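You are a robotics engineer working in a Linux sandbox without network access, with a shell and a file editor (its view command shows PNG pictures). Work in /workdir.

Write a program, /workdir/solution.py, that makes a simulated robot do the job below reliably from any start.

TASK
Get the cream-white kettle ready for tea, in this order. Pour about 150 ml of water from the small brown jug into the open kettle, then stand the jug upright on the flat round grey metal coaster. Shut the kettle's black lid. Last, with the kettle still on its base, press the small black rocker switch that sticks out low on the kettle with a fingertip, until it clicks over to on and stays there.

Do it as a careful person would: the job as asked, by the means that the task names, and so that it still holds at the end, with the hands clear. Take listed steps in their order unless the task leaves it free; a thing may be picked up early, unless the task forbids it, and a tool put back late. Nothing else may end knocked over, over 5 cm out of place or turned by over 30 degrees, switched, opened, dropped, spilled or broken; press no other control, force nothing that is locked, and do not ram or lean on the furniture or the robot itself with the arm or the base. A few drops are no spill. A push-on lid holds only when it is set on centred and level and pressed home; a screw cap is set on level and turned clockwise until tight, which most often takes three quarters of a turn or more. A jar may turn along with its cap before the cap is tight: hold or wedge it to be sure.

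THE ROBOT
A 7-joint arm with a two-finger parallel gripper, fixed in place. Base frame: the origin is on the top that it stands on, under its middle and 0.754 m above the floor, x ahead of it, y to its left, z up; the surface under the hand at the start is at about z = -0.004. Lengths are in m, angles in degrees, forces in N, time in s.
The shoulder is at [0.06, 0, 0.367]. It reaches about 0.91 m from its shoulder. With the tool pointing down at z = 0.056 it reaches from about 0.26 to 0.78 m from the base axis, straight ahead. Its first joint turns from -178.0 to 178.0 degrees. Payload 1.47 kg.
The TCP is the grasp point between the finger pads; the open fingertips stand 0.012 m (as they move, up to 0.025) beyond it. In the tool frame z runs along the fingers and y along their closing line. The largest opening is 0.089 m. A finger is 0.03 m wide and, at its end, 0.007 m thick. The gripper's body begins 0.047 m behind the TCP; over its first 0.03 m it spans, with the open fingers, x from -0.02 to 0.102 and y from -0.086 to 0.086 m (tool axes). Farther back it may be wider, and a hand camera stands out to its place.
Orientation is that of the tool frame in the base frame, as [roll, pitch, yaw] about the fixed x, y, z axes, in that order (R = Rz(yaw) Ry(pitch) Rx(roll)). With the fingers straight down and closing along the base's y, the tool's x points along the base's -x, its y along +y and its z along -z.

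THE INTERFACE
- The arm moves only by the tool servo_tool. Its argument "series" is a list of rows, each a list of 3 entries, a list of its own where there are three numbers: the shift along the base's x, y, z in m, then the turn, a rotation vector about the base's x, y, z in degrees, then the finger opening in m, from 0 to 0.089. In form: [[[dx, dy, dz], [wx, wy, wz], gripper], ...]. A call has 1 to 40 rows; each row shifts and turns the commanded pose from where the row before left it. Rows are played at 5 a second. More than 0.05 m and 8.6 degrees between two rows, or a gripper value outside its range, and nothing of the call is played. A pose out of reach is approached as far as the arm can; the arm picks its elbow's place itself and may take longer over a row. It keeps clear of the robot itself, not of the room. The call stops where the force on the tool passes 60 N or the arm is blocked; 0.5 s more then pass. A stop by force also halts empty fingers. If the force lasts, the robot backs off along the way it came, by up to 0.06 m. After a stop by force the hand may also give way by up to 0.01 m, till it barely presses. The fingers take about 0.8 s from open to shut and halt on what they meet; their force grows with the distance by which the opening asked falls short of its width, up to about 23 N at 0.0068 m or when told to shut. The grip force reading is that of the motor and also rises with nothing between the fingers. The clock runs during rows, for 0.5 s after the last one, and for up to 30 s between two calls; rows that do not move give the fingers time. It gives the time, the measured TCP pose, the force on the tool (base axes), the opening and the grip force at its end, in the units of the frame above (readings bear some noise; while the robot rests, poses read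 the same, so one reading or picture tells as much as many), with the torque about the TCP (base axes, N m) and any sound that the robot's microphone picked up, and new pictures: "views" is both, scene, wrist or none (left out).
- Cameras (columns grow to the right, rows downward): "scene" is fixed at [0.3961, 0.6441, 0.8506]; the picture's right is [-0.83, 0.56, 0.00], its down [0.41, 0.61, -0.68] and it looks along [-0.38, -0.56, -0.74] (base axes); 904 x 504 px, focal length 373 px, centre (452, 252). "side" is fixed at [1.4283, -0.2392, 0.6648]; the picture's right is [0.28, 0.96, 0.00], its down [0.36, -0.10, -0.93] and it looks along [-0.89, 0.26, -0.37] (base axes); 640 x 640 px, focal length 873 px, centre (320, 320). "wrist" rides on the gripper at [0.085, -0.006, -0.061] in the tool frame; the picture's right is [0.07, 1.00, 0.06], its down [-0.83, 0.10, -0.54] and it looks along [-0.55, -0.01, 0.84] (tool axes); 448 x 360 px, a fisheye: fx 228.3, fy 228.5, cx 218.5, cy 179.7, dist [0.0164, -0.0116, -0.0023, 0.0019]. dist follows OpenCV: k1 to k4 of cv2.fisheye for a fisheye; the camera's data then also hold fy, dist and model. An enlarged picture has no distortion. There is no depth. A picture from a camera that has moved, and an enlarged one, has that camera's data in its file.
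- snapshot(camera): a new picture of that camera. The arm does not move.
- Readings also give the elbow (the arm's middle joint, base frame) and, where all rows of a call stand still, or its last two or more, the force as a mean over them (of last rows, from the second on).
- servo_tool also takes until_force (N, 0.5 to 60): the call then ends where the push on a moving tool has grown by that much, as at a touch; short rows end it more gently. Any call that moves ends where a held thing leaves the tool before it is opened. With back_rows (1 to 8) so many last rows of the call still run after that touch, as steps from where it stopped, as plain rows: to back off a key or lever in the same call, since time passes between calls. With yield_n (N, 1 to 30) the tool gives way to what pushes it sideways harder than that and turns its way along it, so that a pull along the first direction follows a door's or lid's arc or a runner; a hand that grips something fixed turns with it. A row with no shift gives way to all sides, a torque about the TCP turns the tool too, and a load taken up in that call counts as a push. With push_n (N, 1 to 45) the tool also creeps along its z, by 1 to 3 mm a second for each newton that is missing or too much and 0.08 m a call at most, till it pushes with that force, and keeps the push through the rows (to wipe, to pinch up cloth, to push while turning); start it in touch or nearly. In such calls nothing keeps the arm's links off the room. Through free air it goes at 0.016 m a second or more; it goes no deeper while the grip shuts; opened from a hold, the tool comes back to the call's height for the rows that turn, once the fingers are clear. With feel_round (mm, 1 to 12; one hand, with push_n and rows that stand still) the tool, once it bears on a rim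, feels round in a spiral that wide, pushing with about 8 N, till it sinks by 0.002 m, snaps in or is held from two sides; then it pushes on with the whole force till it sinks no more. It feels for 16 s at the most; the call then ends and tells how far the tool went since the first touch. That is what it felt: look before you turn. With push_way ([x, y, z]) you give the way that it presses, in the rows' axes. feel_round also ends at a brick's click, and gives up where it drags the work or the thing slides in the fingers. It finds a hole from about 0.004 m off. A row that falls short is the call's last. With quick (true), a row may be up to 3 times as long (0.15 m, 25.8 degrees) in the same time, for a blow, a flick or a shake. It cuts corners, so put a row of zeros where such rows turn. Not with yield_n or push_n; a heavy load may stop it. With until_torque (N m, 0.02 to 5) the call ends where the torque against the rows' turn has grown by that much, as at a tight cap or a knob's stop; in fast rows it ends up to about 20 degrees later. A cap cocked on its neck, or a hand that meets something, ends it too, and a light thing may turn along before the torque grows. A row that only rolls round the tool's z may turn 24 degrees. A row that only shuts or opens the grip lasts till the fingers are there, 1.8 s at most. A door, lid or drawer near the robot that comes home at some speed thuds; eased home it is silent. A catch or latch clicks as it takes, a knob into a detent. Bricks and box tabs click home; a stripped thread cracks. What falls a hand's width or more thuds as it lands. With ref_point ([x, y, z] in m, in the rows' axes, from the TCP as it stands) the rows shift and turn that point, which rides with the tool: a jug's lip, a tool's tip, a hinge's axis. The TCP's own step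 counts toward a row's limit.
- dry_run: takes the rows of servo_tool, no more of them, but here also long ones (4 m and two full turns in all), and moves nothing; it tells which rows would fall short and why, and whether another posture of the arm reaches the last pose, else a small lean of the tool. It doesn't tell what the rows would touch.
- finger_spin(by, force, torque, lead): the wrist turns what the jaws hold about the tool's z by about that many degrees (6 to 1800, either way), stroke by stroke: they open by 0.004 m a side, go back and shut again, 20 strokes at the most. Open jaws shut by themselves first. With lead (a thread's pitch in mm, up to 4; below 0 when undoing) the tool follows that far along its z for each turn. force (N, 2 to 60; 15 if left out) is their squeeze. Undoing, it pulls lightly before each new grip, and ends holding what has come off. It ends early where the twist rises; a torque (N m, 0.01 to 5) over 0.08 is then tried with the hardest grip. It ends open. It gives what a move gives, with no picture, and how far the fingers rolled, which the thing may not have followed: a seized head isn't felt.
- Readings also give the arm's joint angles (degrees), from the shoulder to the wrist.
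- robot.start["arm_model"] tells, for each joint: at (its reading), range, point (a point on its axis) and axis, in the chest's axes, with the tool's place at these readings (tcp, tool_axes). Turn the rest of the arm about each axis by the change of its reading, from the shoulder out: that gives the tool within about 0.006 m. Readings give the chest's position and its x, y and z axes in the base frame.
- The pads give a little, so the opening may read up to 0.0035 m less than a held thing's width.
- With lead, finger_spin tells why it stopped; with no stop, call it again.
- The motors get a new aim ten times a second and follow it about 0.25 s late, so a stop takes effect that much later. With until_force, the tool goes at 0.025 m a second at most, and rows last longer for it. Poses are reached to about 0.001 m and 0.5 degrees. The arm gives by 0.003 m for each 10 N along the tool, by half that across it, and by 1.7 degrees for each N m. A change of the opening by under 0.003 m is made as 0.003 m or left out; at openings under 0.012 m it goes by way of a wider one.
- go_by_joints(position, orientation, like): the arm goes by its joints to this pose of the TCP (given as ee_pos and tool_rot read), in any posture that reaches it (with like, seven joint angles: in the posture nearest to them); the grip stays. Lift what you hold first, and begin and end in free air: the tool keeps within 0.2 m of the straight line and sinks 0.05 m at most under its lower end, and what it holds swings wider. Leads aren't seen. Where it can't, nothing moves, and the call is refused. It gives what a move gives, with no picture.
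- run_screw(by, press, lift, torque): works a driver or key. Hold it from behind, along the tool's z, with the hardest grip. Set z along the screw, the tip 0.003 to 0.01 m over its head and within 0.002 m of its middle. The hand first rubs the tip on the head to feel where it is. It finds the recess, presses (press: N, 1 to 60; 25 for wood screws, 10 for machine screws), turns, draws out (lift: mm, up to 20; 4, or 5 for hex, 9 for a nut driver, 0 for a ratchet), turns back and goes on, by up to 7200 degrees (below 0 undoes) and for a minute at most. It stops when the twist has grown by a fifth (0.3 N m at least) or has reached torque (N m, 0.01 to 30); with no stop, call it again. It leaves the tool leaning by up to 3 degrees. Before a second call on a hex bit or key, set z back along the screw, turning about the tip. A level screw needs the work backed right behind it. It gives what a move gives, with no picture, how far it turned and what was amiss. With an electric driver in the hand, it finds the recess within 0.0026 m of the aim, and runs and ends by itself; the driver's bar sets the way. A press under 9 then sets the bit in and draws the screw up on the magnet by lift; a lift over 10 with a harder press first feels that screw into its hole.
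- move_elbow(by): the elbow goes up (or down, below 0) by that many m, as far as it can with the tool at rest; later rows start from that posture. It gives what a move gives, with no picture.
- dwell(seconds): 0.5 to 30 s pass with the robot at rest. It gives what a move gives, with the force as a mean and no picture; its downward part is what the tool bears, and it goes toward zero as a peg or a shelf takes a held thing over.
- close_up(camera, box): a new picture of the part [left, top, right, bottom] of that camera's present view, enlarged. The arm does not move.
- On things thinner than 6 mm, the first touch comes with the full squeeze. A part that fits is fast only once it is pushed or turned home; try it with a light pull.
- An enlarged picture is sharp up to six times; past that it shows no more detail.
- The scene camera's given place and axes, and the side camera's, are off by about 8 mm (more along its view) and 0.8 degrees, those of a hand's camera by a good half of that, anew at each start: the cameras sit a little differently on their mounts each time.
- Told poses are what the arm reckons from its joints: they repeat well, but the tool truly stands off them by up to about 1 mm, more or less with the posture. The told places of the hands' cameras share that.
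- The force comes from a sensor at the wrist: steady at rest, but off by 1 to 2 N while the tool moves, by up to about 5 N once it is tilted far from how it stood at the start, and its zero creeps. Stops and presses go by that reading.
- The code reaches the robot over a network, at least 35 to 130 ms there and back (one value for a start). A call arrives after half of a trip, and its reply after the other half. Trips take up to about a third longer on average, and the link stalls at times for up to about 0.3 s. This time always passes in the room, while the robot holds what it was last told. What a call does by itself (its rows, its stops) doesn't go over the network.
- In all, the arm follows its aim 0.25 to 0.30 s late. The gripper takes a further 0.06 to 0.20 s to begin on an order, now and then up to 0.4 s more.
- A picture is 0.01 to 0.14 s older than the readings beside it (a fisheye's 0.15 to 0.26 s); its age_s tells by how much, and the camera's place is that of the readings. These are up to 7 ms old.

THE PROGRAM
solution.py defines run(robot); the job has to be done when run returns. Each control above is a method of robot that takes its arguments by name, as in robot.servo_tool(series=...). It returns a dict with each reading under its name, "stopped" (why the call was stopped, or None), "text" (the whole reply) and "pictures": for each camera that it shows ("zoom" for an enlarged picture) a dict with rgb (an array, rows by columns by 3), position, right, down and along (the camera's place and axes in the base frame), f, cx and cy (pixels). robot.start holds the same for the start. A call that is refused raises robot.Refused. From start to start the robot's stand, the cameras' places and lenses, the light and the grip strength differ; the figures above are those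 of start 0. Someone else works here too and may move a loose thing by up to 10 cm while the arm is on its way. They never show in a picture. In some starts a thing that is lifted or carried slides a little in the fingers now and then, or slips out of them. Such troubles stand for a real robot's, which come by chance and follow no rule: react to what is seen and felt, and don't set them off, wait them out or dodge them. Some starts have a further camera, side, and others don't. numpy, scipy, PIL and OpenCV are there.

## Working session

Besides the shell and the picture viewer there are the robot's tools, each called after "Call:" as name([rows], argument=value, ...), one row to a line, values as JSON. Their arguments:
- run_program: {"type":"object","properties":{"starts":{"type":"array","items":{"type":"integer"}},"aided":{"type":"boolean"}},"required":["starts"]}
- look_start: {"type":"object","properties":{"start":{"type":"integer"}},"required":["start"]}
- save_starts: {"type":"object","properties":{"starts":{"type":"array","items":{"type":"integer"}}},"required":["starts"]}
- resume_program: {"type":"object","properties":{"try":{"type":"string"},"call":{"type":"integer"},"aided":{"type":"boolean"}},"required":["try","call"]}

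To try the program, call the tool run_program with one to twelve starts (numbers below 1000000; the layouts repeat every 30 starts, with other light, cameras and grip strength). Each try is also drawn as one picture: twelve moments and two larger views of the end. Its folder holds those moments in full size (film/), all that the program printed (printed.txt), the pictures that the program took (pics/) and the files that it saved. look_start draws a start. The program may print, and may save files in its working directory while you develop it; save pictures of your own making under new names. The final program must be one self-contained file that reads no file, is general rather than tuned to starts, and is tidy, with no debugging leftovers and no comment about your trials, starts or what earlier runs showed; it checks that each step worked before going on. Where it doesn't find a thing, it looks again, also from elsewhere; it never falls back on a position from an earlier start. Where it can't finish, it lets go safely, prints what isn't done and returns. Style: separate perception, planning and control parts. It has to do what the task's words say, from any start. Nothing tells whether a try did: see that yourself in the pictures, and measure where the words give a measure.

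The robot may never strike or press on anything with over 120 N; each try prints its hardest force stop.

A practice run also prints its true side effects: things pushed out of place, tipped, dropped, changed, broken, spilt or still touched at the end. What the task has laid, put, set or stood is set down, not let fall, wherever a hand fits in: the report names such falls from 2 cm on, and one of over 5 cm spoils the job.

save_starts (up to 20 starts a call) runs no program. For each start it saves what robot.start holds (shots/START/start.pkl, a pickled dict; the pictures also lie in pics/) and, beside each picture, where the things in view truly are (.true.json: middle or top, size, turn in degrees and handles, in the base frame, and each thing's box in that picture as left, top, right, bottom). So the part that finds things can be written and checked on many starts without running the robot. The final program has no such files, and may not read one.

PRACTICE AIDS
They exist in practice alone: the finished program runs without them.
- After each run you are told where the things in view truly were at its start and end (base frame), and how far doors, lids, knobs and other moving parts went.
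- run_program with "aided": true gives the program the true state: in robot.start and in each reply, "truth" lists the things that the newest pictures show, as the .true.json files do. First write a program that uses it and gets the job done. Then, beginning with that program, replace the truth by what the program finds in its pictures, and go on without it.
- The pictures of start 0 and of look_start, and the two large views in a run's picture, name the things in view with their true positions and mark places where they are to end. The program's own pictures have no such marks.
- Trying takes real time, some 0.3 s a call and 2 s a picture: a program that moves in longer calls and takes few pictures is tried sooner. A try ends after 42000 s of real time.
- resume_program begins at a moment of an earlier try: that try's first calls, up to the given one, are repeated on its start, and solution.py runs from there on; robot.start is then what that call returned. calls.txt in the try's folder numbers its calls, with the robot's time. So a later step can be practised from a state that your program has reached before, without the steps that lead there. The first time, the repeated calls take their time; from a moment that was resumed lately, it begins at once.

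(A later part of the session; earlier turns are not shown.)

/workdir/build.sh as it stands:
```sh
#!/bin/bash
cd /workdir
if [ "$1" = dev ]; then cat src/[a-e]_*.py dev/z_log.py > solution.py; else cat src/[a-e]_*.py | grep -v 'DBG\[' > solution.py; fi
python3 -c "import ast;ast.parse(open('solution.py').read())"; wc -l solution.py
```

```bash
cd /workdir && cat src/d_ctrl.py; cat dev/z_log.py
```

```text
# ======================================================================================
# Control
# ======================================================================================

WANTED, SHORT_BY, OVER_BY = 150.0, 18.0, 35.0
LID_FORCES = (10, 20, 32, 46)
ATTEMPTS = 4

# Paces: the longest shift and the widest turn of one row.
BRISK, STEADY, POURING, GENTLE, CREEP = (0.035, 8), (0.015, 4), (0.03, 6), (0.005, 2), (0.002, 1)


class Trouble(Exception):
    """A step went wrong, and has to be begun anew or given up."""


class Arm:
    """The robot's controls, in terms of poses."""

    def __init__(self, robot):
        self.robot, self.reading = robot, robot.start
        self.opening, self.clicks = WIDE_OPEN, 0

    @property
    def pose(self):
        axes = Rotation.from_euler("xyz", self.reading["tool_rot"], degrees=True).as_matrix()
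        return Pose(np.array(self.reading["ee_pos"]), axes)

    @property
    def joints(self):
        return np.array(self.reading["joint angles"])

    @property
    def width(self):
        return self.reading["gripper_width"]

    @property
    def upward_force(self):
        return self.reading["contact_force"][2]

    def _take(self, reply):
        """Keep a move's readings, and tell whether it was stopped."""
        self.reading = reply
        self.clicks += "click" in str(reply.get("heard"))
        if "out of reach" in reply["text"]:
            raise Trouble("a pose was out of reach")
        return bool(reply["stopped"])

    def _rows(self, poses):
        changes = [a.change_to(b) for a, b in zip([self.pose, *poses], poses)]
        return [[shift.tolist(), twist.tolist(), self.opening] for shift, twist in changes]

    def reaches(self, poses):
        return "fall short" not in self.robot.dry_run(series=self._rows(poses))["text"]

    def feel(self, poses, pace, force=None):
        """Go through the poses; tell whether something, or this much force, stopped the arm."""
        rows = self._rows(poses_along(self.pose, poses, *pace))
        guard = {"until_force": force} if force else {}
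        return any(self._take(self.robot.servo_tool(series=rows[first:first + 40], **guard))
                   for first in range(0, len(rows), 40))

    def move(self, poses, pace, force=None):
        if self.feel(poses, pace, force):
            raise Trouble(f"the arm {self.reading['stopped']}")

    def rise(self, by):
        self.feel([self.pose.shifted(by * UP)], STEADY)

    def swing(self, pose, joints):
        angles = Rotation.from_matrix(pose.R).as_euler("xyz", degrees=True)
        if self._take(self.robot.go_by_joints(position=pose.p.tolist(), orientation=angles.tolist(),
                                              like=joints.tolist())):
            raise Trouble(f"the arm {self.reading['stopped']}")

    def rest(self):
        self._take(self.robot.servo_tool(series=[[[0, 0, 0], [0, 0, 0], self.opening]] * 2))

    def grip(self, opening):
        if opening != self.opening:
            self.opening = opening
            self.rest()

    def picture(self):
        """A picture of the hand's camera, once the arm has come to rest."""
        self._take(self.robot.dwell(seconds=0.5))
        return self.robot.snapshot(camera="wrist")["pictures"]["wrist"]


class Job:
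    """The steps of the job. Each begins by looking, so that it can be begun again."""

    def __init__(self, robot):
        self.arm, self.scene, self.kinematics = Arm(robot), Scene(), Kinematics(robot.start)
        self.first_views = [View(picture) for picture in robot.start["pictures"].values()]
        self.hold = None
        self.water_at_first = None
        self.flaws = []

    # ---- getting about

    def travel(self, works, touching=None):
        """Go to where the first feasible of the (choice, poses) begins; return its choice."""
        arm, gone = self.arm, ["jug"] if self.hold else []
        load = carried(self.hold.pose, jug_balls(self.scene.jug.size)) if self.hold else None
        router = Router(self.kinematics, max(arm.opening, arm.width), load)
        rooms = Room(self.scene, gone), Room(self.scene, gone + [touching])
        swings = 0 if self.hold else 3

        def go_straight(work):
            for way in router.approaches(arm.joints, arm.pose, work, *rooms):
                if arm.reaches(way + work[1:]):
                    arm.move(way, STEADY if self.hold else BRISK)
                    return True
            return False

        for choice, work in works:
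            if go_straight(work):
                return choice
            fresh = swings and router.fresh_posture(work, *rooms)
            if fresh and self.change_posture(*fresh):
                swings -= 1
                if go_straight(work):
                    return choice
        raise Trouble("the arm has no clear way there")

    def change_posture(self, pose, joints):
        high = self.arm.pose.raised_to(TRAVEL_HEIGHTS[-1])
        inward = high.shifted(0.1 * heading(bearing(SHOULDER - high.p)))
        self.arm.move([high if self.arm.reaches([high]) else inward], BRISK)
        try:
            self.arm.swing(pose, joints)
        except self.arm.robot.Refused:
            return False
        return True

    # ---- looking

    def look(self):
        view = View(self.arm.picture(), self.arm.pose.R, self.scene.mount)
        for *centre, radius in carried(self.arm.pose, hand_balls(self.arm.width)[:6]):
            view.disregard(np.array(centre), radius)
        return view

    def look_at(self, place, height, slant, swing=0):
        if self.hold:
            height, slant = 0.52, 12
        poses = viewpoints(place, height, slant, bearing(place - SHOULDER) + swing)
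        self.travel((pose, [pose]) for pose in poses)
        return self.look()

    def find(self, finders, near):
        """Look over the table, there and then elsewhere, till each finder has its thing."""
        near = np.array([near[0], near[1], self.scene.table])
        under_shoulder = SHOULDER * [1, 1, 0] + self.scene.table * UP
        places = [near, *(near + ring(0.16, 0, 4)),
                  *(under_shoulder + 0.38 * heading(np.array([0, -45, 45, -90, 90])))]
        for place in filter(within_reach, places):
            try:
                overview = self.look_at(place, 0.55, -4)
                finders = [finder for finder in finders if not finder(overview, place)]
            except Trouble:
                continue
            if not finders:
                return
        raise Trouble("a thing was not found")

    def find_kettle(self, overview, middle):
        return any(self.study_kettle(guess, [overview]) for lid in self.scene.lid_angles
                   for guess in find_kettles([overview], middle, 0.45, lid)[:2])

    def study_kettle(self, guess, views=()):
        """See from close by whether the kettle is there, and just how it stands."""
        view = self.look_at(guess.foot, 0.48, 12)
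        fits = [(fit_kettle([*views, view], guess, lid), lid) for lid in self.scene.lid_angles]
        kettle, lid = max(fits, key=lambda fit: kettle_likeness(view, *fit))
        found = kettle_likeness(view, kettle, lid) > 0.45
        if found:
            self.scene.kettle = kettle
        return found

    def find_coaster(self, overview, middle):
        scene = self.scene
        place = find_coaster([overview], middle, 0.42, [scene.kettle] if scene.kettle else [])
        if place is None:
            return False
        coaster = RoundThing(place, edge=(COASTER_RADIUS, COASTER_HEIGHT))
        found = (scene.confirm(coaster, sight_coaster(overview, place)) and scene.confirm(
            coaster, sight_coaster(self.look_at(coaster.foot, 0.44, 12), coaster.foot)))
        if found:
            scene.coaster = coaster
        return found

    def find_jug(self, overview, middle):
        place = find_jug([overview], middle, 0.3)
        if place is None or not self.scene.kettle:
            return False
        jug = RoundThing(place)
        return self.scene.confirm(jug, sight_jug_rim(overview, place)) and self.study_jug(jug)

    def study_jug(self, jug):
        """Look into the jug from three sides, which tells its place, handle and water."""
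        self.scene.jug = jug
        for height, slant, swing in ((0.26, 15, 0), (0.28, -11, 90), (0.27, 14, 90)):
            view = self.look_at(jug.foot, height, slant, swing)
            if not self.scene.confirm(jug, sight_jug_rim(view, jug.foot)):
                return False
        jug.yaw = find_handle([rim.view for rim in jug.sightings], jug)
        return True

    def water_in_jug(self):
        jug = self.scene.jug
        levels = [water_level(rim, jug) for rim in jug.sightings[-3:]]
        levels = np.array([level for level in levels if level is not None])
        agreeing = levels[np.abs(levels - np.median(levels)) < 0.003] if len(levels) else []
        if len(agreeing) < 2:
            raise Trouble("the water in the jug could not be made out")
        return jug_content(np.mean(agreeing)) * jug.size ** 3

    def check_kettle(self, view):
        kettle, lid = self.scene.kettle, max(self.scene.lid_angles)
        seen = fit_kettle([view], kettle, lid)
        if np.linalg.norm(seen.foot - kettle.foot) > 0.012 or kettle_likeness(view, seen, lid) < 0.1:
            raise Trouble("the kettle isn't where it was")

    # ---- handling the jug

    def pick_up_jug(self, errands):
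        """Take the jug by a grasp that suits one of errands(hold), each a list of poses."""
        arm, jug = self.arm, self.scene.jug

        def works():
            for grasp in GRASPS:
                hold, poses = picking(grasp, jug)
                for errand in errands(hold):
                    yield grasp, poses + [poses[-1].raised_to(errand[0].p[2])] + errand

        arm.grip(GRASPS[0].opening)
        grasp = self.travel(works(), touching="jug")
        arm.grip(grasp.opening)
        if not self.scene.confirm(jug, sight_jug_rim(self.look(), jug.foot)):
            raise Trouble("the jug isn't where it was")
        jug.yaw = find_handle([rim.view for rim in jug.sightings], jug)
        hold, (above, at, _) = picking(grasp, jug)
        arm.move([above, at.shifted(0.06 * UP)], STEADY)
        arm.move([at], GENTLE, force=5)
        arm.grip(0.0)
        hold.seen = fit_held_jug(self.look(), arm.pose, hold.pose, jug.size)
        if hold.seen is None or abs(arm.width - grasp.width * jug.size) > 0.006:
            raise Trouble("the fingers didn't shut on the jug as they should")
        self.hold = hold
        arm.move([arm.pose.shifted(HOVER * UP)], GENTLE)
        self.check_hold()

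    def check_hold(self):
        """See how the jug has slid in the fingers, and allow for that. Returns the view."""
        hold, view = self.hold, self.look()
        seen = fit_held_jug(view, self.arm.pose, hold.seen, self.scene.jug.size)
        if seen is None:
            raise Trouble("the jug has slipped")
        hold.pose, hold.seen = seen @ hold.seen.inverse() @ hold.pose, seen
        return view

    def carry_jug_over(self, foot):
        """Bring the jug to hover upright over a place; return how it is turned there."""
        poses = ((yaw, self.hold.standing(foot, yaw)) for yaw in standing_yaws(self.scene.jug))
        return self.travel((yaw, [pose.shifted(HOVER * UP), pose]) for yaw, pose in poses)

    def set_jug_down(self, foot, yaw):
        """Lower the hovering jug till it stands, let go, and note where it is."""
        standing = self.hold.standing(foot, yaw)
        self.arm.move([standing.shifted(0.012 * UP)], GENTLE)
        if not self.arm.feel([standing.shifted(-0.012 * UP)], CREEP, force=3.5):
            raise Trouble("the jug met nothing to stand on")
        self.scene.jug = RoundThing(foot, yaw, self.scene.jug.size,
                                    lift=foot[2] - self.scene.table)
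        self.release()

    def release(self):
        self.arm.grip(self.hold.grasp.opening)
        self.hold = None
        self.arm.rise(0.08)

    def tip_jug(self, tilt):
        """Fetch the jug, tip it so far over the kettle and stand it back where it stood."""
        arm, scene = self.arm, self.scene

        def arc(hold, way, first, last, count):
            return [hold.pouring(scene.kettle, way, t) for t in np.linspace(first, last, count)]

        self.pick_up_jug(lambda hold: [arc(hold, way, 0, tilt, 6)
                                       for way in pouring_ways(hold.grasp)])
        hold = self.hold
        way = self.travel((way, arc(hold, way, 0, tilt, 6)) for way in pouring_ways(hold.grasp))
        self.check_kettle(self.check_hold())
        try:
            arm.move(arc(hold, way, 0, POISED_TILT, 13), STEADY)
            self.check_hold()
            down = arc(hold, way, POISED_TILT, tilt, 9)
            arm.move(down + down[-1:] * 9 + down[::-1], POURING)
        finally:
            leaning = np.degrees(np.arccos(min((arm.pose @ hold.pose).R[2, 2], 1)))
            arm.move(arc(hold, way, leaning, 0, 13), STEADY)
        self.check_hold()
        self.set_jug_down(scene.jug.foot, self.carry_jug_over(scene.jug.foot))

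    def free_hand(self):
        """Stand down whatever is held, and take the hand up and away."""
        arm, scene = self.arm, self.scene
        if self.hold and arm.width > 0.003:
            try:
                if arm.pose.p[2] > self.hold.standing(scene.jug.foot, 0).p[2] + 0.5 * HOVER:
                    self.carry_jug_over(scene.jug.foot)
            finally:
                arm.feel([arm.pose.shifted((scene.table - arm.pose.p[2]) * UP)], CREEP, force=3.5)
                self.release()
        elif scene.jug and np.linalg.norm(arm.pose.p - scene.jug.at(GRIP_HEIGHT * UP)) < 0.075:
            arm.grip(float(np.clip(arm.width + 0.025, 0.04, 0.07)))
        self.hold = None
        arm.rise(float(np.clip(TRAVEL_HEIGHTS[-1] - arm.pose.p[2], 0, 0.1)))

    # ---- the steps

    def survey(self):
        """Find the kettle, the coaster and the jug."""
        scene = self.scene
        ahead = np.array([0.4, 0.0, 0.0])
        near = scene.jug.foot if scene.jug else find_jug(self.first_views, 0.5 * ahead, 0.8)
        self.find([self.find_kettle, self.find_coaster, self.find_jug],
                  ahead if near is None else near)

    def pour_water(self):
        """Pour by the jug's tilt, then read off its level what has left it."""
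        water = self.water_in_jug()
        self.water_at_first = self.water_at_first or water
        to_stay = self.water_at_first - WANTED
        for steeper in (0, 1, 2.5, 4):
            if water < to_stay + SHORT_BY:
                break
            self.tip_jug(tilt_that_leaves(to_stay, self.scene.jug.size) + steeper)
            if not self.study_jug(self.scene.jug):
                raise Trouble("the jug isn't where it was stood")
            water = self.water_in_jug()
        poured = self.water_at_first - water
        print(f"Poured about {poured:.0f} ml.")
        if abs(poured - WANTED) > OVER_BY:
            self.flaws.append(f"pour about {WANTED:.0f} ml (it was {poured:.0f} ml)")

    def stand_jug_on_coaster(self):
        scene = self.scene
        self.pick_up_jug(lambda hold: [[hold.standing(scene.coaster.at(height * UP), yaw)
                                        for height in (0.22, 0)]
                                       for yaw in standing_yaws(scene.jug)])
        top = scene.coaster.at(COASTER_HEIGHT * UP)
        yaw = self.carry_jug_over(top)
        if not coaster_shows(self.check_hold(), scene.coaster):
            raise Trouble("the coaster isn't where it was")
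        self.set_jug_down(top, yaw)
        rim = sight_jug_rim(self.look(), top)
        if rim is None or np.linalg.norm((rim.centre - top)[:2]) > 0.014:
            raise Trouble("the jug doesn't stand on the middle of the coaster")

    def shut_lid(self):
        """Push the lid over by its knob, then press the knob till the catch takes."""
        arm, scene = self.arm, self.scene
        if not self.study_kettle(scene.kettle):
            raise Trouble("the kettle isn't where it was")
        arm.grip(0.0)
        yaw = self.travel(((yaw, lid_sweep(scene.kettle, yaw) + [lid_press(scene.kettle, yaw)])
                           for yaw in (0, 30, -30, 60, -60, 90, -90)), touching="lid")
        sweep, touch = lid_sweep(scene.kettle, yaw), lid_press(scene.kettle, yaw)
        clicks, unloaded, scene.lid_angles = arm.clicks, arm.upward_force, (LID_OPEN, 0)
        arm.move(sweep[1:2], GENTLE, force=6)
        arm.move(sweep[2:] + [touch.shifted(0.018 * UP)], GENTLE, force=12)
        for force in LID_FORCES:
            missing = force - (arm.upward_force - unloaded)
            if missing > 2 and arm.clicks == clicks:
                arm.feel([touch.shifted(-0.025 * UP)], CREEP, missing)
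        pressed_home = arm.upward_force - unloaded > 35 and arm.pose.p[2] < touch.p[2] + 0.008
        arm.rise(0.05)
        if arm.clicks == clicks and not pressed_home:
            raise Trouble("the lid didn't click home")
        scene.lid_angles = (0,)

    def press_switch(self):
        arm, scene = self.arm, self.scene
        arm.grip(0.0)
        axes = self.travel((axes, switch_stroke(scene.kettle, axes))
                           for axes in switch_attitudes(scene.kettle, Room(scene)))
        lookout, view = arm.pose, self.look()
        self.check_kettle(view)
        kettle = fit_paddle(view, scene.kettle)
        touch, clicks, unloaded = switch_touch(kettle, axes), arm.clicks, arm.upward_force
        arm.move([touch.shifted(0.012 * UP)], GENTLE, force=6)
        for depth in np.arange(0.006, 0.021, 0.002):
            arm.feel([touch.shifted(-depth * UP)], CREEP, force=10)
            if arm.clicks > clicks or arm.upward_force - unloaded > 16:
                break
        arm.move([touch.shifted(0.012 * UP), lookout], STEADY)
        view = self.look()
        if paddle_match(view, kettle, SWITCH_ON) < paddle_match(view, kettle, 0):
            raise Trouble("the switch didn't stay on")
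        arm.rise(0.1)


def persevere(job, step):
    """Try a step, looking everything over anew after a mishap. Returns the last trouble."""
    mishaps = (Trouble, job.arm.robot.Refused)
    for attempt in range(ATTEMPTS):
        try:
            if attempt or not job.scene.jug:
                job.survey()
            step()
            return None
        except mishaps as mishap:
            trouble = mishap
            print(f"Mishap: {trouble}.")
        try:
            job.free_hand()
        except mishaps as mishap:
            print(f"While letting go: {mishap}.")
    return trouble


def run(robot):
    job = Job(robot)
    steps = {"pour the water": job.pour_water,
             "stand the jug on the coaster": job.stand_jug_on_coaster,
             "shut the lid": job.shut_lid,
             "press the switch": job.press_switch}
    undone = list(steps)
    while undone and not persevere(job, steps[undone[0]]):
        undone.pop(0)
    print("Not done: " + "; ".join(job.flaws + undone) if job.flaws or undone else "All done.")


import pickle as _pk, time as _time, traceback as _tb
DBG=[]
_run=run
def run(robot):
    out=open('dev.txt','w'); T={}; n=[0]; st={}
    np.set_printoptions(precision=1,suppress=True,linewidth=220)
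    def P(*a): print(f"{st['job'].arm.reading['clock'] if 'job' in st else 0:6.1f}",*a,file=out,flush=True)
    def tr(r):
        for t in r.get('truth') or []: T[t['name']]=t
    tr(robot.start); _pk.dump(robot.start,open('start.pk','wb'))
    class R:
        start=robot.start; Refused=robot.Refused
        def __getattr__(s,k):
            def f(**kw):
                t=_time.time()
                try: r=getattr(robot,k)(**kw)
                except robot.Refused as e: P('REFUSED',k,e); raise
                tr(r)
                if k=='dry_run':
                    if 'short' in r['text']: P('  dry',r['text'])
                elif k=='snapshot':
                    a=st['job'].arm; who=[f.name for f in _tb.extract_stack() if f.name not in('look','look_at','picture','f','g')][-1]
                    _pk.dump(dict(pic=r['pictures']['wrist'],truth=dict(T),p=a.pose.p,R=a.pose.R,w=a.width,mount=st['job'].scene.mount.copy()),open(f'{n[0]:02d}_{who}.pkl','wb')); P('  pic',n[0],who); n[0]+=1
                elif k!='dwell': P('  ',k[:5],len(kw.get('series',[])),kw.get('until_force',''),r['ee_pos'],np.array(r['joint angles']).round().astype(int),r['contact_force'],r['gripper_width'],r.get('heard',''),(r['stopped'] or '')[:70],f'[{_time.time()-t:.0f}s]')
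                return r
            return f
    def errs():
        sc=st['job'].scene; o=[]
        for nm,th,off,dy in(('stoneware jug',sc.jug,.0185,0),('kettle',sc.kettle,.0315,180),('coaster',sc.coaster,0,0)):
            if th and nm in T:
                t=T[nm]; e=(th.foot-(np.array(t['centre'])-off*heading(t['yaw'])))[:2]*1e3
                o.append(f"{nm[-6:]} {e} {(th.yaw-t['yaw']-dy+180)%360-180:.1f}" if off else f'coaster {e}')
        if 'coaster' in T: o.append(f"table {(sc.table-T['coaster']['foot_top_z'][0])*1e3:.1f}")
        return ' '.join(o)+f" size {sc.jug.size if sc.jug else 0:.3f} z {sc.table*1e3:.1f} mount {sc.mount[:3]*1e3} {sc.mount[3:]}"
    def short(v):
        if isinstance(v,Sighting): return f'share {v.share:.2f} r {v.radius*1e3:.1f}'
        if isinstance(v,Pose): return f'{v.p*1e3} lean {np.degrees(np.arcsin(v.R[1,2])):.1f}'
        if isinstance(v,(float,np.floating)): return f'{v:.4f}'
        if isinstance(v,(list,View)): return ''
        return str(v)[:90].replace('\n','')
    def wrap(f,name,e=False):
        def g(*a,**k):
            if a and isinstance(a[0],Job): st['job']=a[0]
            DBG[:]=[]; t=_time.process_time()
            try: v=f(*a,**k)
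            except Trouble as x: P(name,'TROUBLE',x); raise
            P(name,short(v),errs() if e else [round(float(d),3) for d in DBG],f'({_time.process_time()-t:.1f})'); return v
        return g
    G=globals()
    for nm in 'sight_jug_rim sight_coaster coaster_shows water_level fit_held_jug kettle_likeness find_kettles tilt_that_leaves'.split(): G[nm]=wrap(G[nm],nm)
    for nm in 'survey study_jug study_kettle pick_up_jug stand_jug_on_coaster shut_lid press_switch'.split(): setattr(Job,nm,wrap(getattr(Job,nm),nm,True))
    for nm in 'travel water_in_jug free_hand'.split(): setattr(Job,nm,wrap(getattr(Job,nm),nm))
    _run(R())
```

```bash
cd /workdir && ./build.sh dev
```

```text
1386 solution.py
```

Call:
run_program(starts=[0,26], aided=true)

```text
start 0: the program ran to its end; ended at 502 s after 334 calls; force stops 0; side effects: none; picture: runs/009_start0/film.png
truly, at the start (base frame, m): stoneware jug middle [0.536, 0.195, 0.052], turned 175.0 degrees; kettle middle [0.322, 0.132, 0.11], turned 175.0 degrees; coaster middle [0.563, -0.029, -0.002], turned -172.0 degrees; kettle lid middle [0.299, 0.133, 0.269], turned to 81.8 degrees (shut 0.0, open 82.0); kettle switch middle [0.307, 0.23, 0.035], turned to 0.0 degrees (shut 0.0, open 14.0); vinegar bottle cap middle [0.163, -0.186, 0.19], turned 142.0 degrees; mint cordial bottle cap middle [0.088, -0.325, 0.225], turned 122.0 degrees
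truly, at the end (base frame, m): stoneware jug middle [0.546, -0.026, 0.055], turned 172.0 degrees; kettle middle [0.321, 0.131, 0.11], turned 175.0 degrees; coaster middle [0.564, -0.029, -0.002], turned -172.0 degrees; kettle lid middle [0.349, 0.128, 0.211], turned to -0.0 degrees (shut 0.0, open 82.0); kettle switch middle [0.307, 0.228, 0.025], turned to 14.0 degrees (shut 0.0, open 14.0); kettle base middle [0.35, 0.124, 0.008], turned 174.0 degrees; kettle base cord middle [0.239, 0.041, 0.006]; kettle base plug middle [0.138, 0.042, 0.017], turned -176.0 degrees; vinegar bottle cap middle [0.163, -0.186, 0.19], turned 142.0 degrees
truly, parts that move: kettle lid turns from 0 (shut) to 82 (open) degrees: 81.8 at the start, -0 to 81.8 on the way, -0 at the end; kettle switch turns from 0 (shut) to 14 (open) degrees: 0 at the start, 0 to 14 on the way, 14 at the end
Mishap: the arm stopped in row 6: the held thing left the tool; the commanded pose is now the measured one.
Mishap: the jug has slipped.
Poured about 146 ml.
All done.

start 26: the program ran to its end; ended at 203 s after 143 calls; force stops 0; side effects: none; picture: runs/009_start26/film.png
truly, at the start (base frame, m): stoneware jug middle [0.335, 0.032, 0.055], turned -150.0 degrees; kettle middle [0.241, -0.198, 0.113], turned -136.0 degrees; coaster middle [0.49, -0.101, 0.001], turned -123.0 degrees; kettle lid middle [0.226, -0.213, 0.272], turned to 81.8 degrees (shut 0.0, open 82.0); kettle switch middle [0.157, -0.144, 0.037], turned to 0.0 degrees (shut 0.0, open 14.0); vinegar bottle cap middle [0.368, -0.528, 0.193], turned 148.0 degrees
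truly, at the end (base frame, m): stoneware jug middle [0.476, -0.11, 0.059], turned -147.0 degrees; kettle middle [0.241, -0.198, 0.113], turned -136.0 degrees; coaster middle [0.49, -0.101, 0.001], turned -123.0 degrees; kettle lid middle [0.262, -0.179, 0.214], turned to -0.0 degrees (shut 0.0, open 82.0); kettle switch middle [0.158, -0.145, 0.028], turned to 14.0 degrees (shut 0.0, open 14.0); kettle base middle [0.265, -0.173, 0.011], turned -135.0 degrees; kettle base cord middle [0.265, -0.334, 0.009]; kettle base plug middle [0.225, -0.427, 0.021], turned -107.0 degrees; vinegar bottle cap middle [0.368, -0.528, 0.193], turned 148.0 degrees; vinegar bottle middle [0.368, -0.528, 0.098], turned 148.0 degrees
truly, parts that move: kettle lid turns from 0 (shut) to 82 (open) degrees: 81.8 at the start, -0 to 81.8 on the way, -0 at the end; kettle switch turns from 0 (shut) to 14 (open) degrees: 0 at the start, 0 to 14 on the way, 14 at the end
Poured about 144 ml.
Mishap: the arm has no clear way there.
All done.
```

```bash
cd /workdir && ls runs/009_start0 | head -80 && cut -c1-200 runs/009_start0/dev.txt | head -220
```

```text
00_find.pkl
01_study_kettle.pkl
02_find_coaster.pkl
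03_study_jug.pkl
04_study_jug.pkl
05_study_jug.pkl
06_pick_up_jug.pkl
07_pick_up_jug.pkl
08_check_hold.pkl
09_find.pkl
10_study_kettle.pkl
11_find_coaster.pkl
12_study_jug.pkl
13_study_jug.pkl
14_study_jug.pkl
15_pick_up_jug.pkl
16_pick_up_jug.pkl
17_check_hold.pkl
18_check_hold.pkl
19_check_hold.pkl
20_check_hold.pkl
21_study_jug.pkl
22_study_jug.pkl
23_study_jug.pkl
24_pick_up_jug.pkl
25_pick_up_jug.pkl
26_check_hold.pkl
27_check_hold.pkl
28_check_hold.pkl
29_check_hold.pkl
30_study_jug.pkl
31_study_jug.pkl
32_study_jug.pkl
33_pick_up_jug.pkl
34_pick_up_jug.pkl
35_check_hold.pkl
36_check_hold.pkl
37_check_hold.pkl
38_check_hold.pkl
39_study_jug.pkl
40_study_jug.pkl
41_study_jug.pkl
42_pick_up_jug.pkl
43_pick_up_jug.pkl
44_check_hold.pkl
45_check_hold.pkl
46_find.pkl
47_study_kettle.pkl
48_find_coaster.pkl
49_study_jug.pkl
50_study_jug.pkl
51_study_jug.pkl
52_pick_up_jug.pkl
53_pick_up_jug.pkl
54_check_hold.pkl
55_check_hold.pkl
56_check_hold.pkl
57_check_hold.pkl
58_study_jug.pkl
59_study_jug.pkl
60_study_jug.pkl
61_pick_up_jug.pkl
62_pick_up_jug.pkl
63_check_hold.pkl
64_check_hold.pkl
65_stand_jug_on_coaster.pkl
66_study_kettle.pkl
67_press_switch.pkl
68_press_switch.pkl
calls.txt
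dev.txt
film
film.png
pics
printed.txt
solution.py
start.pk
   0.0    servo 1  [0.3434, -0.1505, 0.538] [-40 -26   8 107   4  99 148] [-0.1, 0.1, 0.0] 0.0889   [2s]
   1.2    go_by 0  [0.4474, 0.1417, 0.4664] [ 18 -25   2 123   1  66  -1] [0.7, 0.0, 0.6] 0.0889   [8s]
   4.9    servo 3  [0.4467, 0.141, 0.4661] [ 18 -26   2 124   1  66  -1] [0.7, 0.4, 0.1] 0.0889   [2s]
   6.1 travel [447.1 141.4 466.1] lean 5.4 [] (0.0)
   7.2   pic 0 find
   7.2 find_kettles  [0.78, 1.01, 1.06, 1.66] (0.3)
   7.2    servo 6  [0.3701, 0.1437, 0.4176] [ 20 -27   4 128   2  79  -2] [-0.1, -0.1, -0.2] 0.0889   [3s]
   9.4 travel [370.4 143.7 418. ] lean 0.0 [] (0.0)
  10.4   pic 1 study_kettle
  10.4 kettle_likeness 0.7204 [] (0.0)
  10.4 kettle_likeness 0.7204 [] (0.0)
  10.4 study_kettle True kettle [2.8 7.8] 0.6 table 4.0 size 0.000 z 0.0 mount [0. 0. 0.] [0. 0. 0.] (0.1)
  10.4 sight_coaster share 1.00 r 48.8 [] (0.0)
  10.4    servo 11  [0.5718, -0.0233, 0.3682] [  6   7 -10 102   1  72  -1] [-0.2, 0.4, 0.2] 0.0889   [5s]
  13.6 travel [571.2 -23.9 367.6] lean 0.0 [] (0.0)
  14.6   pic 2 find_coaster
  14.6 sight_coaster share 1.00 r 49.6 [] (0.0)
  14.6 sight_jug_rim share 0.94 r 43.5 [] (0.0)
  14.6    servo 14  [0.5428, 0.1944, 0.1835] [ 22  20   0 116   0  44   0] [-0.2, 0.5, 0.0] 0.0889   [7s]
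  18.3 travel [542.1 194.4 184.3] lean 0.0 [] (0.0)
  19.3   pic 3 study_jug
  19.3 sight_jug_rim share 0.90 r 45.8 [] (0.0)
  19.3    servo 14  [0.5936, 0.0936, 0.1819] [ -14   31   19  103   14   56 -118] [0.8, 0.2, -0.1] 0.0889   [5s]
  22.9 travel [594.   94.  182.3] lean 21.3 [] (0.0)
  23.9   pic 4 study_jug
  23.9 sight_jug_rim share 0.83 r 44.3 [] (0.0)
  23.9    servo 5  [0.5613, 0.1762, 0.2032] [  5  21  15 113  -7  47 -88] [-0.3, 0.5, -0.6] 0.0889   [3s]
  25.8 travel [561.2 176.1 202.6] lean 0.0 [] (0.0)
  26.9   pic 5 study_jug
  26.9 sight_jug_rim share 1.00 r 44.3 [] (0.0)
  26.9 study_jug True re jug [-0.8  2. ] 0.5 kettle [2.8 7.8] 0.6 coaster [0.8 0.3] table -1.4 size 0.992 z -5.4 mount [ 0.   7.7 -2.7] [-0.5 -0.1 -0.6] (0.1)
  26.9 survey None re jug [-0.8  2. ] 0.5 kettle [2.8 7.8] 0.6 coaster [0.8 0.3] table -1.4 size 0.992 z -5.4 mount [ 0.   7.7 -2.7] [-0.5 -0.1 -0.6] (1.1)
  26.9 water_level 0.0485 [] (0.0)
  26.9 water_level 0.0467 [] (0.0)
  26.9 water_level 0.0507 [] (0.0)
  26.9 water_in_jug 235.9515 [] (0.1)
  26.9 tilt_that_leaves 76.8752 [] (0.0)
  26.9    servo 2  [0.5614, 0.176, 0.2031] [  5  21  15 113  -7  47 -88] [-0.3, 0.4, -0.5] 0.07   [3s]
  28.4    servo 7  [0.4954, 0.2003, 0.1549] [ 11  18  13 126  -7  37 -56] [0.0, 0.5, -0.3] 0.07   [4s]
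  30.5 travel Grasp(angle=0, radius=0.059, opening=0.07, width=0.0495, side=-1) [] (0.0)
  31.6   pic 6 pick_up_jug
  31.6 sight_jug_rim share 0.76 r 44.6 [] (0.0)
  31.6    servo 3  [0.4952, 0.2001, 0.1343] [ 12  20  12 127  -8  33 -54] [-0.2, 0.4, -0.3] 0.07   [2s]
  32.9    servo 12 5 [0.4955, 0.2005, 0.0749] [ 14  29  10 126 -12  26 -52] [-0.3, 0.3, -0.2] 0.07   [5s]
  35.9    servo 2  [0.4952, 0.2003, 0.0747] [ 14  29  10 126 -12  26 -52] [0.8, 0.0, 0.0] 0.0493   [5s]
  38.9   pic 7 pick_up_jug
  38.9 fit_held_jug [ 0.  59.2 80. ] lean -0.6 [1.0, 0.187] (0.0)
  38.9    servo 5  [0.4954, 0.2013, 0.0941] [ 13  26  11 126 -10  29 -53] [-0.4, 0.5, -7.6] 0.0514   [15s]
  42.4   pic 8 check_hold
  42.4 fit_held_jug [ 0.  49.  94.6] lean 6.6 [0.95, 0.22] (0.0)
  42.4 pick_up_jug None re jug [3.2 0.6] -1.0 kettle [2.8 7.8] 0.6 coaster [0.9 0.6] table -1.3 size 0.990 z -5.3 mount [-0.1  7.8 -2.1] [-0.5 -0.1 -0.7] (0.1)
  42.4    servo 40  [0.4954, 0.2001, 0.1677] [ 10  16  14 126  -6  38 -56] [0.1, 0.5, -0.3] 0.0  stopped in row 6: the held thing left the tool; the commanded pose is  [18s]
  44.1 travel TROUBLE the arm stopped in row 6: the held thing left the tool; the commanded pose is now the measured one
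  44.1    servo 7  [0.4954, 0.2, 0.2677] [  9   6  16 121  -2  54 -59] [-0.1, 0.6, -0.2] 0.0   [32s]
  46.1 free_hand None [] (0.0)
  46.1    servo 16  [0.4544, 0.1561, 0.4612] [  2 -24  16 122   8  65  -6] [1.0, 0.6, 0.4] 0.0   [9s]
  49.9 travel [455.1 156.3 460.8] lean 5.8 [] (0.0)
  51.0   pic 9 find
  51.0 find_kettles  [0.69, 0.73, 0.83, 1.56] (0.2)
  51.0    servo 6  [0.3663, 0.135, 0.4131] [  4 -30  15 129   8  79  -8] [0.2, 0.2, -0.2] 0.0   [4s]
  53.1 travel [366.5 134.9 412.7] lean 0.0 [] (0.0)
  54.2   pic 10 study_kettle
  54.2 kettle_likeness 0.8481 [] (0.0)
  54.2 kettle_likeness 0.8481 [] (0.0)
  54.2 study_kettle True re jug [22.1  0.6] -4.0 kettle [-1.3 -0.7] 1.2 coaster [0.9 0.6] table -1.3 size 0.990 z -5.3 mount [-0.1  7.8 -2.1] [-0.5 -0.1 -0.7] (0.1)
  54.2 sight_coaster share 1.00 r 49.2 [] (0.0)
  54.2    servo 11  [0.5695, -0.0296, 0.3728] [ -8   6   5 102  -1  72   0] [-0.5, 0.6, -0.2] 0.0   [6s]
  57.4 travel [569.2 -28.9 372.7] lean 0.0 [] (0.0)
  58.4   pic 11 find_coaster
  58.4 sight_coaster share 1.00 r 49.3 [] (0.0)
  58.4 sight_jug_rim share 0.99 r 44.3 [] (0.0)
  58.4    servo 14  [0.5136, 0.1898, 0.192] [  7  16  16 122  -7  43   5] [-0.1, 0.2, -0.3] 0.0   [9s]
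  62.1 travel [513.8 189.5 192.7] lean 0.0 [] (0.0)
  63.1   pic 12 study_jug
  63.1 sight_jug_rim share 0.93 r 44.2 [] (0.0)
  63.1    servo 14  [0.5742, 0.0937, 0.1832] [ -28   30   34  108    6   54 -114] [0.3, 0.8, 0.0] 0.0   [8s]
  66.7 travel [573.6  93.7 183.2] lean 21.1 [] (0.0)
  67.7   pic 13 study_jug
  67.7 sight_jug_rim share 0.85 r 44.1 [] (0.0)
  67.7    servo 5  [0.5383, 0.1775, 0.2029] [ -8  19  30 117 -13  47 -83] [-0.6, 0.3, 0.2] 0.0   [4s]
  69.6 travel [538.6 177.1 202.7] lean 0.0 [] (0.0)
  70.7   pic 14 study_jug
  70.7 sight_jug_rim share 1.00 r 44.2 [] (0.0)
  70.7 study_jug True re jug [-1.   1.6] 0.0 kettle [-1.3 -0.7] 1.2 coaster [0.7 0.1] table -1.8 size 0.989 z -5.8 mount [-0.2  7.7 -1.6] [-0.6 -0.1 -0.7] (0.2)
  70.7 survey None re jug [-1.   1.6] 0.0 kettle [-1.3 -0.7] 1.2 coaster [0.7 0.1] table -1.8 size 0.989 z -5.8 mount [-0.2  7.7 -1.6] [-0.6 -0.1 -0.7] (0.8)
  70.7 water_level 0.0495 [] (0.0)
  70.7 water_level 0.0460 [] (0.0)
  70.7 water_level 0.0512 [] (0.0)
  70.7 water_in_jug 243.2920 [] (0.1)
  70.7 tilt_that_leaves 76.7407 [] (0.0)
  70.7    servo 2  [0.5384, 0.1773, 0.2027] [ -8  19  30 117 -13  47 -83] [-0.5, 0.3, 0.1] 0.0696   [5s]
  72.7    servo 19  [0.5108, 0.1633, 0.1541] [  -8   20   28  126  -15   38 -118] [-0.1, 0.1, -0.1] 0.0696   [9s]
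  78.3 travel Grasp(angle=60, radius=0.039, opening=0.04, width=0.011, side=-1) [] (1.2)
  78.3    servo 2  [0.5106, 0.1631, 0.1537] [  -8   20   28  126  -15   38 -118] [-0.5, 0.8, -0.2] 0.0395   [3s]
  80.8   pic 15 pick_up_jug
  80.8 sight_jug_rim share 0.71 r 44.3 [] (0.0)
  80.8    servo 3  [0.5102, 0.1634, 0.1346] [  -8   23   28  126  -18   36 -116] [-0.2, 0.8, -0.4] 0.0395   [3s]
  82.1    servo 13 5 [0.5114, 0.1632, 0.075] [  -4   31   22  125  -26   28 -111] [0.2, 0.7, 0.1] 0.0395   [8s]
  85.3    servo 2  [0.5103, 0.1629, 0.0744] [  -4   32   22  125  -26   28 -110] [-1.2, -1.2, 0.1] 0.0095   [6s]
  87.9   pic 16 pick_up_jug
  87.9 fit_held_jug [ 0.  47.2 76.8] lean -6.4 [0.967, 0.301] (0.0)
  87.9    servo 5  [0.5109, 0.1625, 0.0955] [  -6   28   25  126  -24   30 -112] [0.1, 0.4, -7.0] 0.0095   [6s]
  91.0   pic 17 check_hold
  91.0 fit_held_jug [ 0.  47.2 76.6] lean -6.3 [1.0, 0.295] (0.0)
  91.0 pick_up_jug None re jug [-2.  -0.1] 1.0 kettle [-1.3 -0.7] 1.2 coaster [0.8 0.2] table -1.8 size 0.990 z -5.8 mount [-0.3  7.8 -1.7] [-0.5 -0.1 -0.8] (1.3)
  91.0    servo 40  [0.425, 0.1979, 0.3104] [-13 -12  39 130   9  60 -30] [0.0, 0.4, -7.2] 0.0095   [28s]
  99.8    servo 15  [0.3778, 0.2177, 0.3112] [-18 -23  48 135  19  63  23] [0.2, 0.4, -7.4] 0.0095   [10s]
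 103.4 travel -90 [] (0.1)
 104.4   pic 18 check_hold
 104.4 fit_held_jug [ 0.  47.4 76.5] lean -6.5 [1.0, 0.277] (0.0)
 104.4 kettle_likeness 0.2457 [] (0.0)
 104.4    servo 13  [0.3768, 0.2191, 0.3287] [ -5 -28  20 149  59  59 -15] [1.5, 0.8, -7.7] 0.0095   [11s]
 108.8   pic 19 check_hold
 108.8 fit_held_jug [ 0.  47.7 76.7] lean -6.7 [0.8, 0.265] (0.0)
 108.8    servo 27  [0.3755, 0.2195, 0.3285] [ -5 -28  20 150  59  60 -16] [1.7, 0.7, -6.7] 0.0095   [259s]
 114.9    servo 13  [0.3765, 0.2178, 0.3112] [-15 -23  46 135  19  62  23] [-0.1, 0.6, -6.5] 0.0095   [152s]
 119.3   pic 20 check_hold
 119.3 fit_held_jug [ 0.  47.1 76.8] lean -6.2 [1.0, 0.266] (0.0)
 119.3    servo 40  [0.5086, 0.1629, 0.3112] [  -8    2   28  117   -2   60 -128] [0.3, 0.5, -6.1] 0.0095   [349s]
 128.1    servo 15  [0.5087, 0.1633, 0.0935] [  -4   28   23  126  -23   30 -113] [-0.1, 0.5, -6.2] 0.0095   [150s]
 131.7 travel 179.0000 [] (0.3)
 131.7    servo 2  [0.5107, 0.1636, 0.0866] [  -4   30   23  125  -23   29 -113] [-0.2, 0.3, -6.4] 0.0095   [50s]
 132.7    servo 13 3.5 [0.5106, 0.1631, 0.0764] [  -4   31   22  125  -24   28 -112] [-0.4, 0.6, -6.0] 0.0095  stopped in row 8: the force on the tool changed by as much as was aske [88s]
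 134.8    servo 2  [0.5105, 0.163, 0.0764] [  -4   31   22  125  -24   28 -112] [0.0, 0.5, -0.1] 0.0395   [58s]
 136.2    servo 6  [0.5106, 0.1632, 0.156] [  -9   20   29  126  -15   38 -118] [0.3, 0.3, -0.3] 0.0395   [71s]
 138.0    servo 19  [0.5138, 0.1892, 0.1925] [  8  15  15 122  -6  43   4] [-0.3, 0.2, -0.2] 0.0395   [173s]
 142.5 travel [513.5 189.2 192.2] lean 0.0 [] (0.1)
 143.6   pic 21 study_jug
 143.6 sight_jug_rim share 0.88 r 44.2 [] (0.0)
 143.6    servo 14  [0.575, 0.0956, 0.1832] [ -24   30   30  108    9   54 -115] [1.0, 0.8, 0.1] 0.0395   [133s]
 147.1 travel [574.7  95.7 182.8] lean 21.1 [] (0.1)
 148.2   pic 22 study_jug
 148.2 sight_jug_rim share 0.88 r 44.2 [] (0.0)
 148.2    servo 5  [0.5392, 0.1791, 0.202] [ -4  19  26 117 -11  47 -84] [-0.1, 0.3, 0.2] 0.0395   [71s]
 150.1 travel [539.4 179.1 202.4] lean 0.0 [] (0.0)
 151.2   pic 23 study_jug
 151.2 sight_jug_rim share 0.99 r 44.2 [] (0.0)
 151.2 study_jug True re jug [-1.   1.1] 0.5 kettle [-1.3 -0.7] 1.2 coaster [0.8 0.1] table -1.5 size 0.990 z -5.5 mount [-0.4  7.8 -2. ] [-0.5 -0.1 -0.7] (0.5)
 151.2 water_level 0.0342 [] (0.0)
 151.2 water_level 0.0327 [] (0.0)
 151.2 water_level 0.0347 [] (0.0)
 151.2 water_in_jug 145.8053 [] (0.1)
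 151.2 tilt_that_leaves 76.7739 [] (0.0)
 151.2    servo 2  [0.5392, 0.1791, 0.202] [ -4  19  26 117 -11  47 -84] [0.1, 0.5, 0.3] 0.0696   [71s]
 153.0    servo 8  [0.5105, 0.1663, 0.1546] [  -9   20   29  126  -16   38 -116] [0.3, 0.5, 0.2] 0.0696   [89s]
 156.6 travel Grasp(angle=60, radius=0.039, opening=0.04, width=0.011, side=-1) [] (1.4)
 156.6    servo 2  [0.5103, 0.1658, 0.1543] [  -9   20   29  126  -16   38 -116] [-0.2, 0.8, 0.0] 0.0395   [63s]
 159.2   pic 24 pick_up_jug
 159.2 sight_jug_rim share 0.72 r 44.2 [] (0.0)
 159.2    servo 3  [0.5111, 0.1655, 0.1347] [  -8   23   28  126  -18   36 -114] [0.2, 0.9, 0.1] 0.0395   [52s]
 160.5    servo 12 5 [0.5096, 0.1654, 0.0751] [  -4   31   22  125  -25   28 -109] [0.0, 0.6, -0.4] 0.0395   [128s]
 163.7    servo 2  [0.5093, 0.1652, 0.0744] [  -3   32   22  125  -25   29 -109] [-1.0, -0.4, -0.4] 0.0101   [65s]
 166.3   pic 25 pick_up_jug
 166.3 fit_held_jug [ 0.  47.2 76.4] lean -6.3 [1.0, 0.297] (0.0)
 166.3    servo 5  [0.5095, 0.1653, 0.095] [  -6   28   24  126  -23   30 -110] [0.0, 0.6, -6.3] 0.0095   [67s]
 169.1   pic 26 check_hold
 169.1 fit_held_jug [ 0.  47.3 76.3] lean -6.4 [1.0, 0.289] (0.0)
 169.1 pick_up_jug None re jug [-1.1  0. ] 0.0 kettle [-1.3 -0.7] 1.2 coaster [1.  0.2] table -1.5 size 0.991 z -5.5 mount [-0.5  7.9 -2.4] [-0.5 -0.1 -0.8] (1.8)
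 169.1    servo 40  [0.4222, 0.201, 0.3131] [-12 -13  39 130   9  60 -26] [0.0, 0.8, -6.3] 0.0095   [356s]
 177.8    servo 14  [0.3769, 0.219, 0.3125] [-17 -23  48 135  19  63  23] [0.2, 0.8, -6.1] 0.0095   [157s]
 181.2 travel -90 [] (0.3)
 182.3   pic 27 check_hold
 182.3 fit_held_jug [ 0.  47.3 76.6] lean -6.3 [1.0, 0.271] (0.0)
 182.3 kettle_likeness 0.2620 [] (0.0)
 182.3    servo 13  [0.3759, 0.2184, 0.3292] [ -5 -28  20 149  58  60 -15] [1.5, 1.2, -6.3] 0.0095   [143s]
 186.7   pic 28 check_hold
 186.7 fit_held_jug [ 0.  47.5 76.3] lean -6.5 [1.0, 0.332] (0.0)
 186.7    servo 27  [0.3763, 0.2193, 0.329] [ -5 -28  20 149  59  60 -16] [2.2, 0.1, -6.8] 0.0095   [298s]
 192.9    servo 13  [0.3758, 0.2183, 0.3119] [-15 -23  46 135  18  62  23] [-0.2, 0.6, -6.1] 0.0095   [128s]
 197.2   pic 29 check_hold
 197.2 fit_held_jug [ 0.  47.3 76.7] lean -6.4 [1.0, 0.27] (0.0)
 197.2    servo 40  [0.5091, 0.1651, 0.2977] [  -8    4   28  118   -2   59 -125] [-0.1, 0.3, -5.7] 0.0101   [357s]
 206.0    servo 14  [0.5092, 0.1658, 0.096] [  -4   28   24  126  -22   30 -111] [0.1, 0.9, -5.8] 0.0101   [153s]
 209.4 travel 177.0000 [] (0.3)
 209.4    servo 2  [0.5098, 0.1651, 0.0866] [  -4   29   23  126  -23   29 -110] [-0.1, 1.2, -6.0] 0.0101   [47s]
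 210.4    servo 12 3.5 [0.5099, 0.1652, 0.0812] [  -3   30   22  125  -23   28 -110] [-0.4, 0.7, -5.1] 0.0101  stopped in row 5: the force on the tool changed by as much as was aske [71s]
 212.0    servo 2  [0.5099, 0.1653, 0.081] [  -4   30   22  125  -24   28 -110] [0.2, 0.5, -0.1] 0.0399   [61s]
 213.4    servo 6  [0.51, 0.1649, 0.1611] [  -9   19   29  126  -15   38 -116] [0.2, 0.3, -0.2] 0.0399   [81s]
 215.2    servo 18  [0.5148, 0.1907, 0.1921] [  9  16  14 122  -6  43   4] [0.1, 0.6, 0.1] 0.0399   [195s]
 219.6 travel [514.5 191.  192.5] lean 0.0 [] (0.1)
 220.6   pic 30 study_jug
 220.6 sight_jug_rim share 0.90 r 44.3 [] (0.0)
 220.6    servo 14  [0.5753, 0.0969, 0.1832] [ -23   30   30  107    9   54 -115] [0.9, 0.7, 0.4] 0.0399   [142s]
 224.2 travel [574.3  96.7 183.1] lean 21.1 [] (0.1)
 225.3   pic 31 study_jug
 225.3 sight_jug_rim share 0.85 r 44.2 [] (0.0)
 225.3    servo 5  [0.5386, 0.1807, 0.2026] [ -4  19  26 117 -11  46 -85] [-0.2, 0.6, 0.1] 0.0399   [66s]
 227.1 travel [539.  180.1 202.6] lean 0.0 [] (0.0)
 228.1   pic 32 study_jug
 228.1 sight_jug_rim share 0.97 r 44.3 [] (0.0)
 228.1 study_jug True re jug [-0.3  0.7] 0.5 kettle [-0.3  0.3] 1.2 coaster [1.1 0.2] table -1.2 size 0.991 z -5.2 mount [-0.4  7.9 -2.8] [-0.5 -0.1 -0.8] (0.5)
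 228.1 water_level 0.0305 [] (0.0)
 228.1 water_level 0.0298 [] (0.0)
 228.1 water_level 0.0315 [] (0.0)
 228.1 water_in_jug 126.8681 [] (0.1)
 228.1 tilt_that_leaves 76.8427 [] (0.0)
 228.1    servo 2  [0.5387, 0.1803, 0.2024] [ -4  19  26 117 -11  46 -85] [-0.3, 0.5, 0.3] 0.07   [68s]
 229.7    servo 7  [0.4718, 0.2042, 0.1549] [  2  16  24 130 -11  36 -51] [0.2, 0.6, -0.3] 0.07   [81s]
 231.8 travel Grasp(angle=0, radius=0.059, opening=0.07, width=0.0495, side=-1) [] (0.1)
 232.9   pic 33 pick_up_jug
 232.9 sight_jug_rim share 0.78 r 44.4 [] (0.0)
 232.9    servo 3  [0.4739, 0.2047, 0.1352] [  3  19  23 130 -13  33 -49] [0.2, 0.7, -0.3] 0.07   [54s]
 234.2    servo 13 5 [0.4722, 0.2043, 0.0751] [  7  28  18 130 -20  25 -44] [0.1, 0.9, 0.2] 0.07   [136s]
 237.4    servo 2  [0.4724, 0.2045, 0.0754] [  7  28  18 129 -19  25 -44] [1.3, 0.7, 0.4] 0.0493   [82s]
 240.4   pic 34 pick_up_jug
 240.4 fit_held_jug [ 0.  59.9 79.7] lean -1.0 [0.983, 0.217] (0.0)
 240.4    servo 5  [0.4718, 0.2045, 0.0949] [  5  25  20 130 -17  28 -46] [-0.3, 0.7, -5.9] 0.0525   [88s]
 243.7   pic 35 check_hold
 243.7 fit_held_jug [ 0.  47.6 94.3] lean 7.5 [0.9, 0.217] (0.0)
 243.7 pick_up_jug None re jug [3.7 0.7] -0.5 kettle [-0.3  0.3] 1.2 coaster [1.  0.3] table -1.2 size 0.991 z -5.2 mount [-0.5  8.  -2.6] [-0.5 -0.1 -0.8] (0.4)
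 243.7    servo 39  [0.3779, 0.2393, 0.3182] [  1 -11  37 127   0  68  42] [-0.1, 0.3, -6.0] 0.0525   [351s]
 252.3 travel -90 [] (0.2)
 253.4   pic 36 check_hold
 253.4 fit_held_jug [ 0.  46.6 94.4] lean 8.1 [0.933, 0.226] (0.0)
 253.4 kettle_likeness 0.3845 [] (0.0)
 253.4    servo 13  [0.3775, 0.2303, 0.3475] [  7 -27  15 144  43  56   1] [1.7, 0.5, -6.5] 0.0511   [140s]
 257.9   pic 37 check_hold
 257.9 fit_held_jug [ 0.  51.9 94. ] lean 4.8 [0.933, 0.285] (0.0)
 257.9    servo 27  [0.3764, 0.2302, 0.3495] [  8 -28  12 146  46  56  -2] [1.2, 1.0, -6.4] 0.0497   [280s]
 264.0    servo 13  [0.378, 0.2405, 0.3198] [  0 -12  37 128   3  66  38] [-0.4, 0.6, -6.2] 0.0497   [125s]
```

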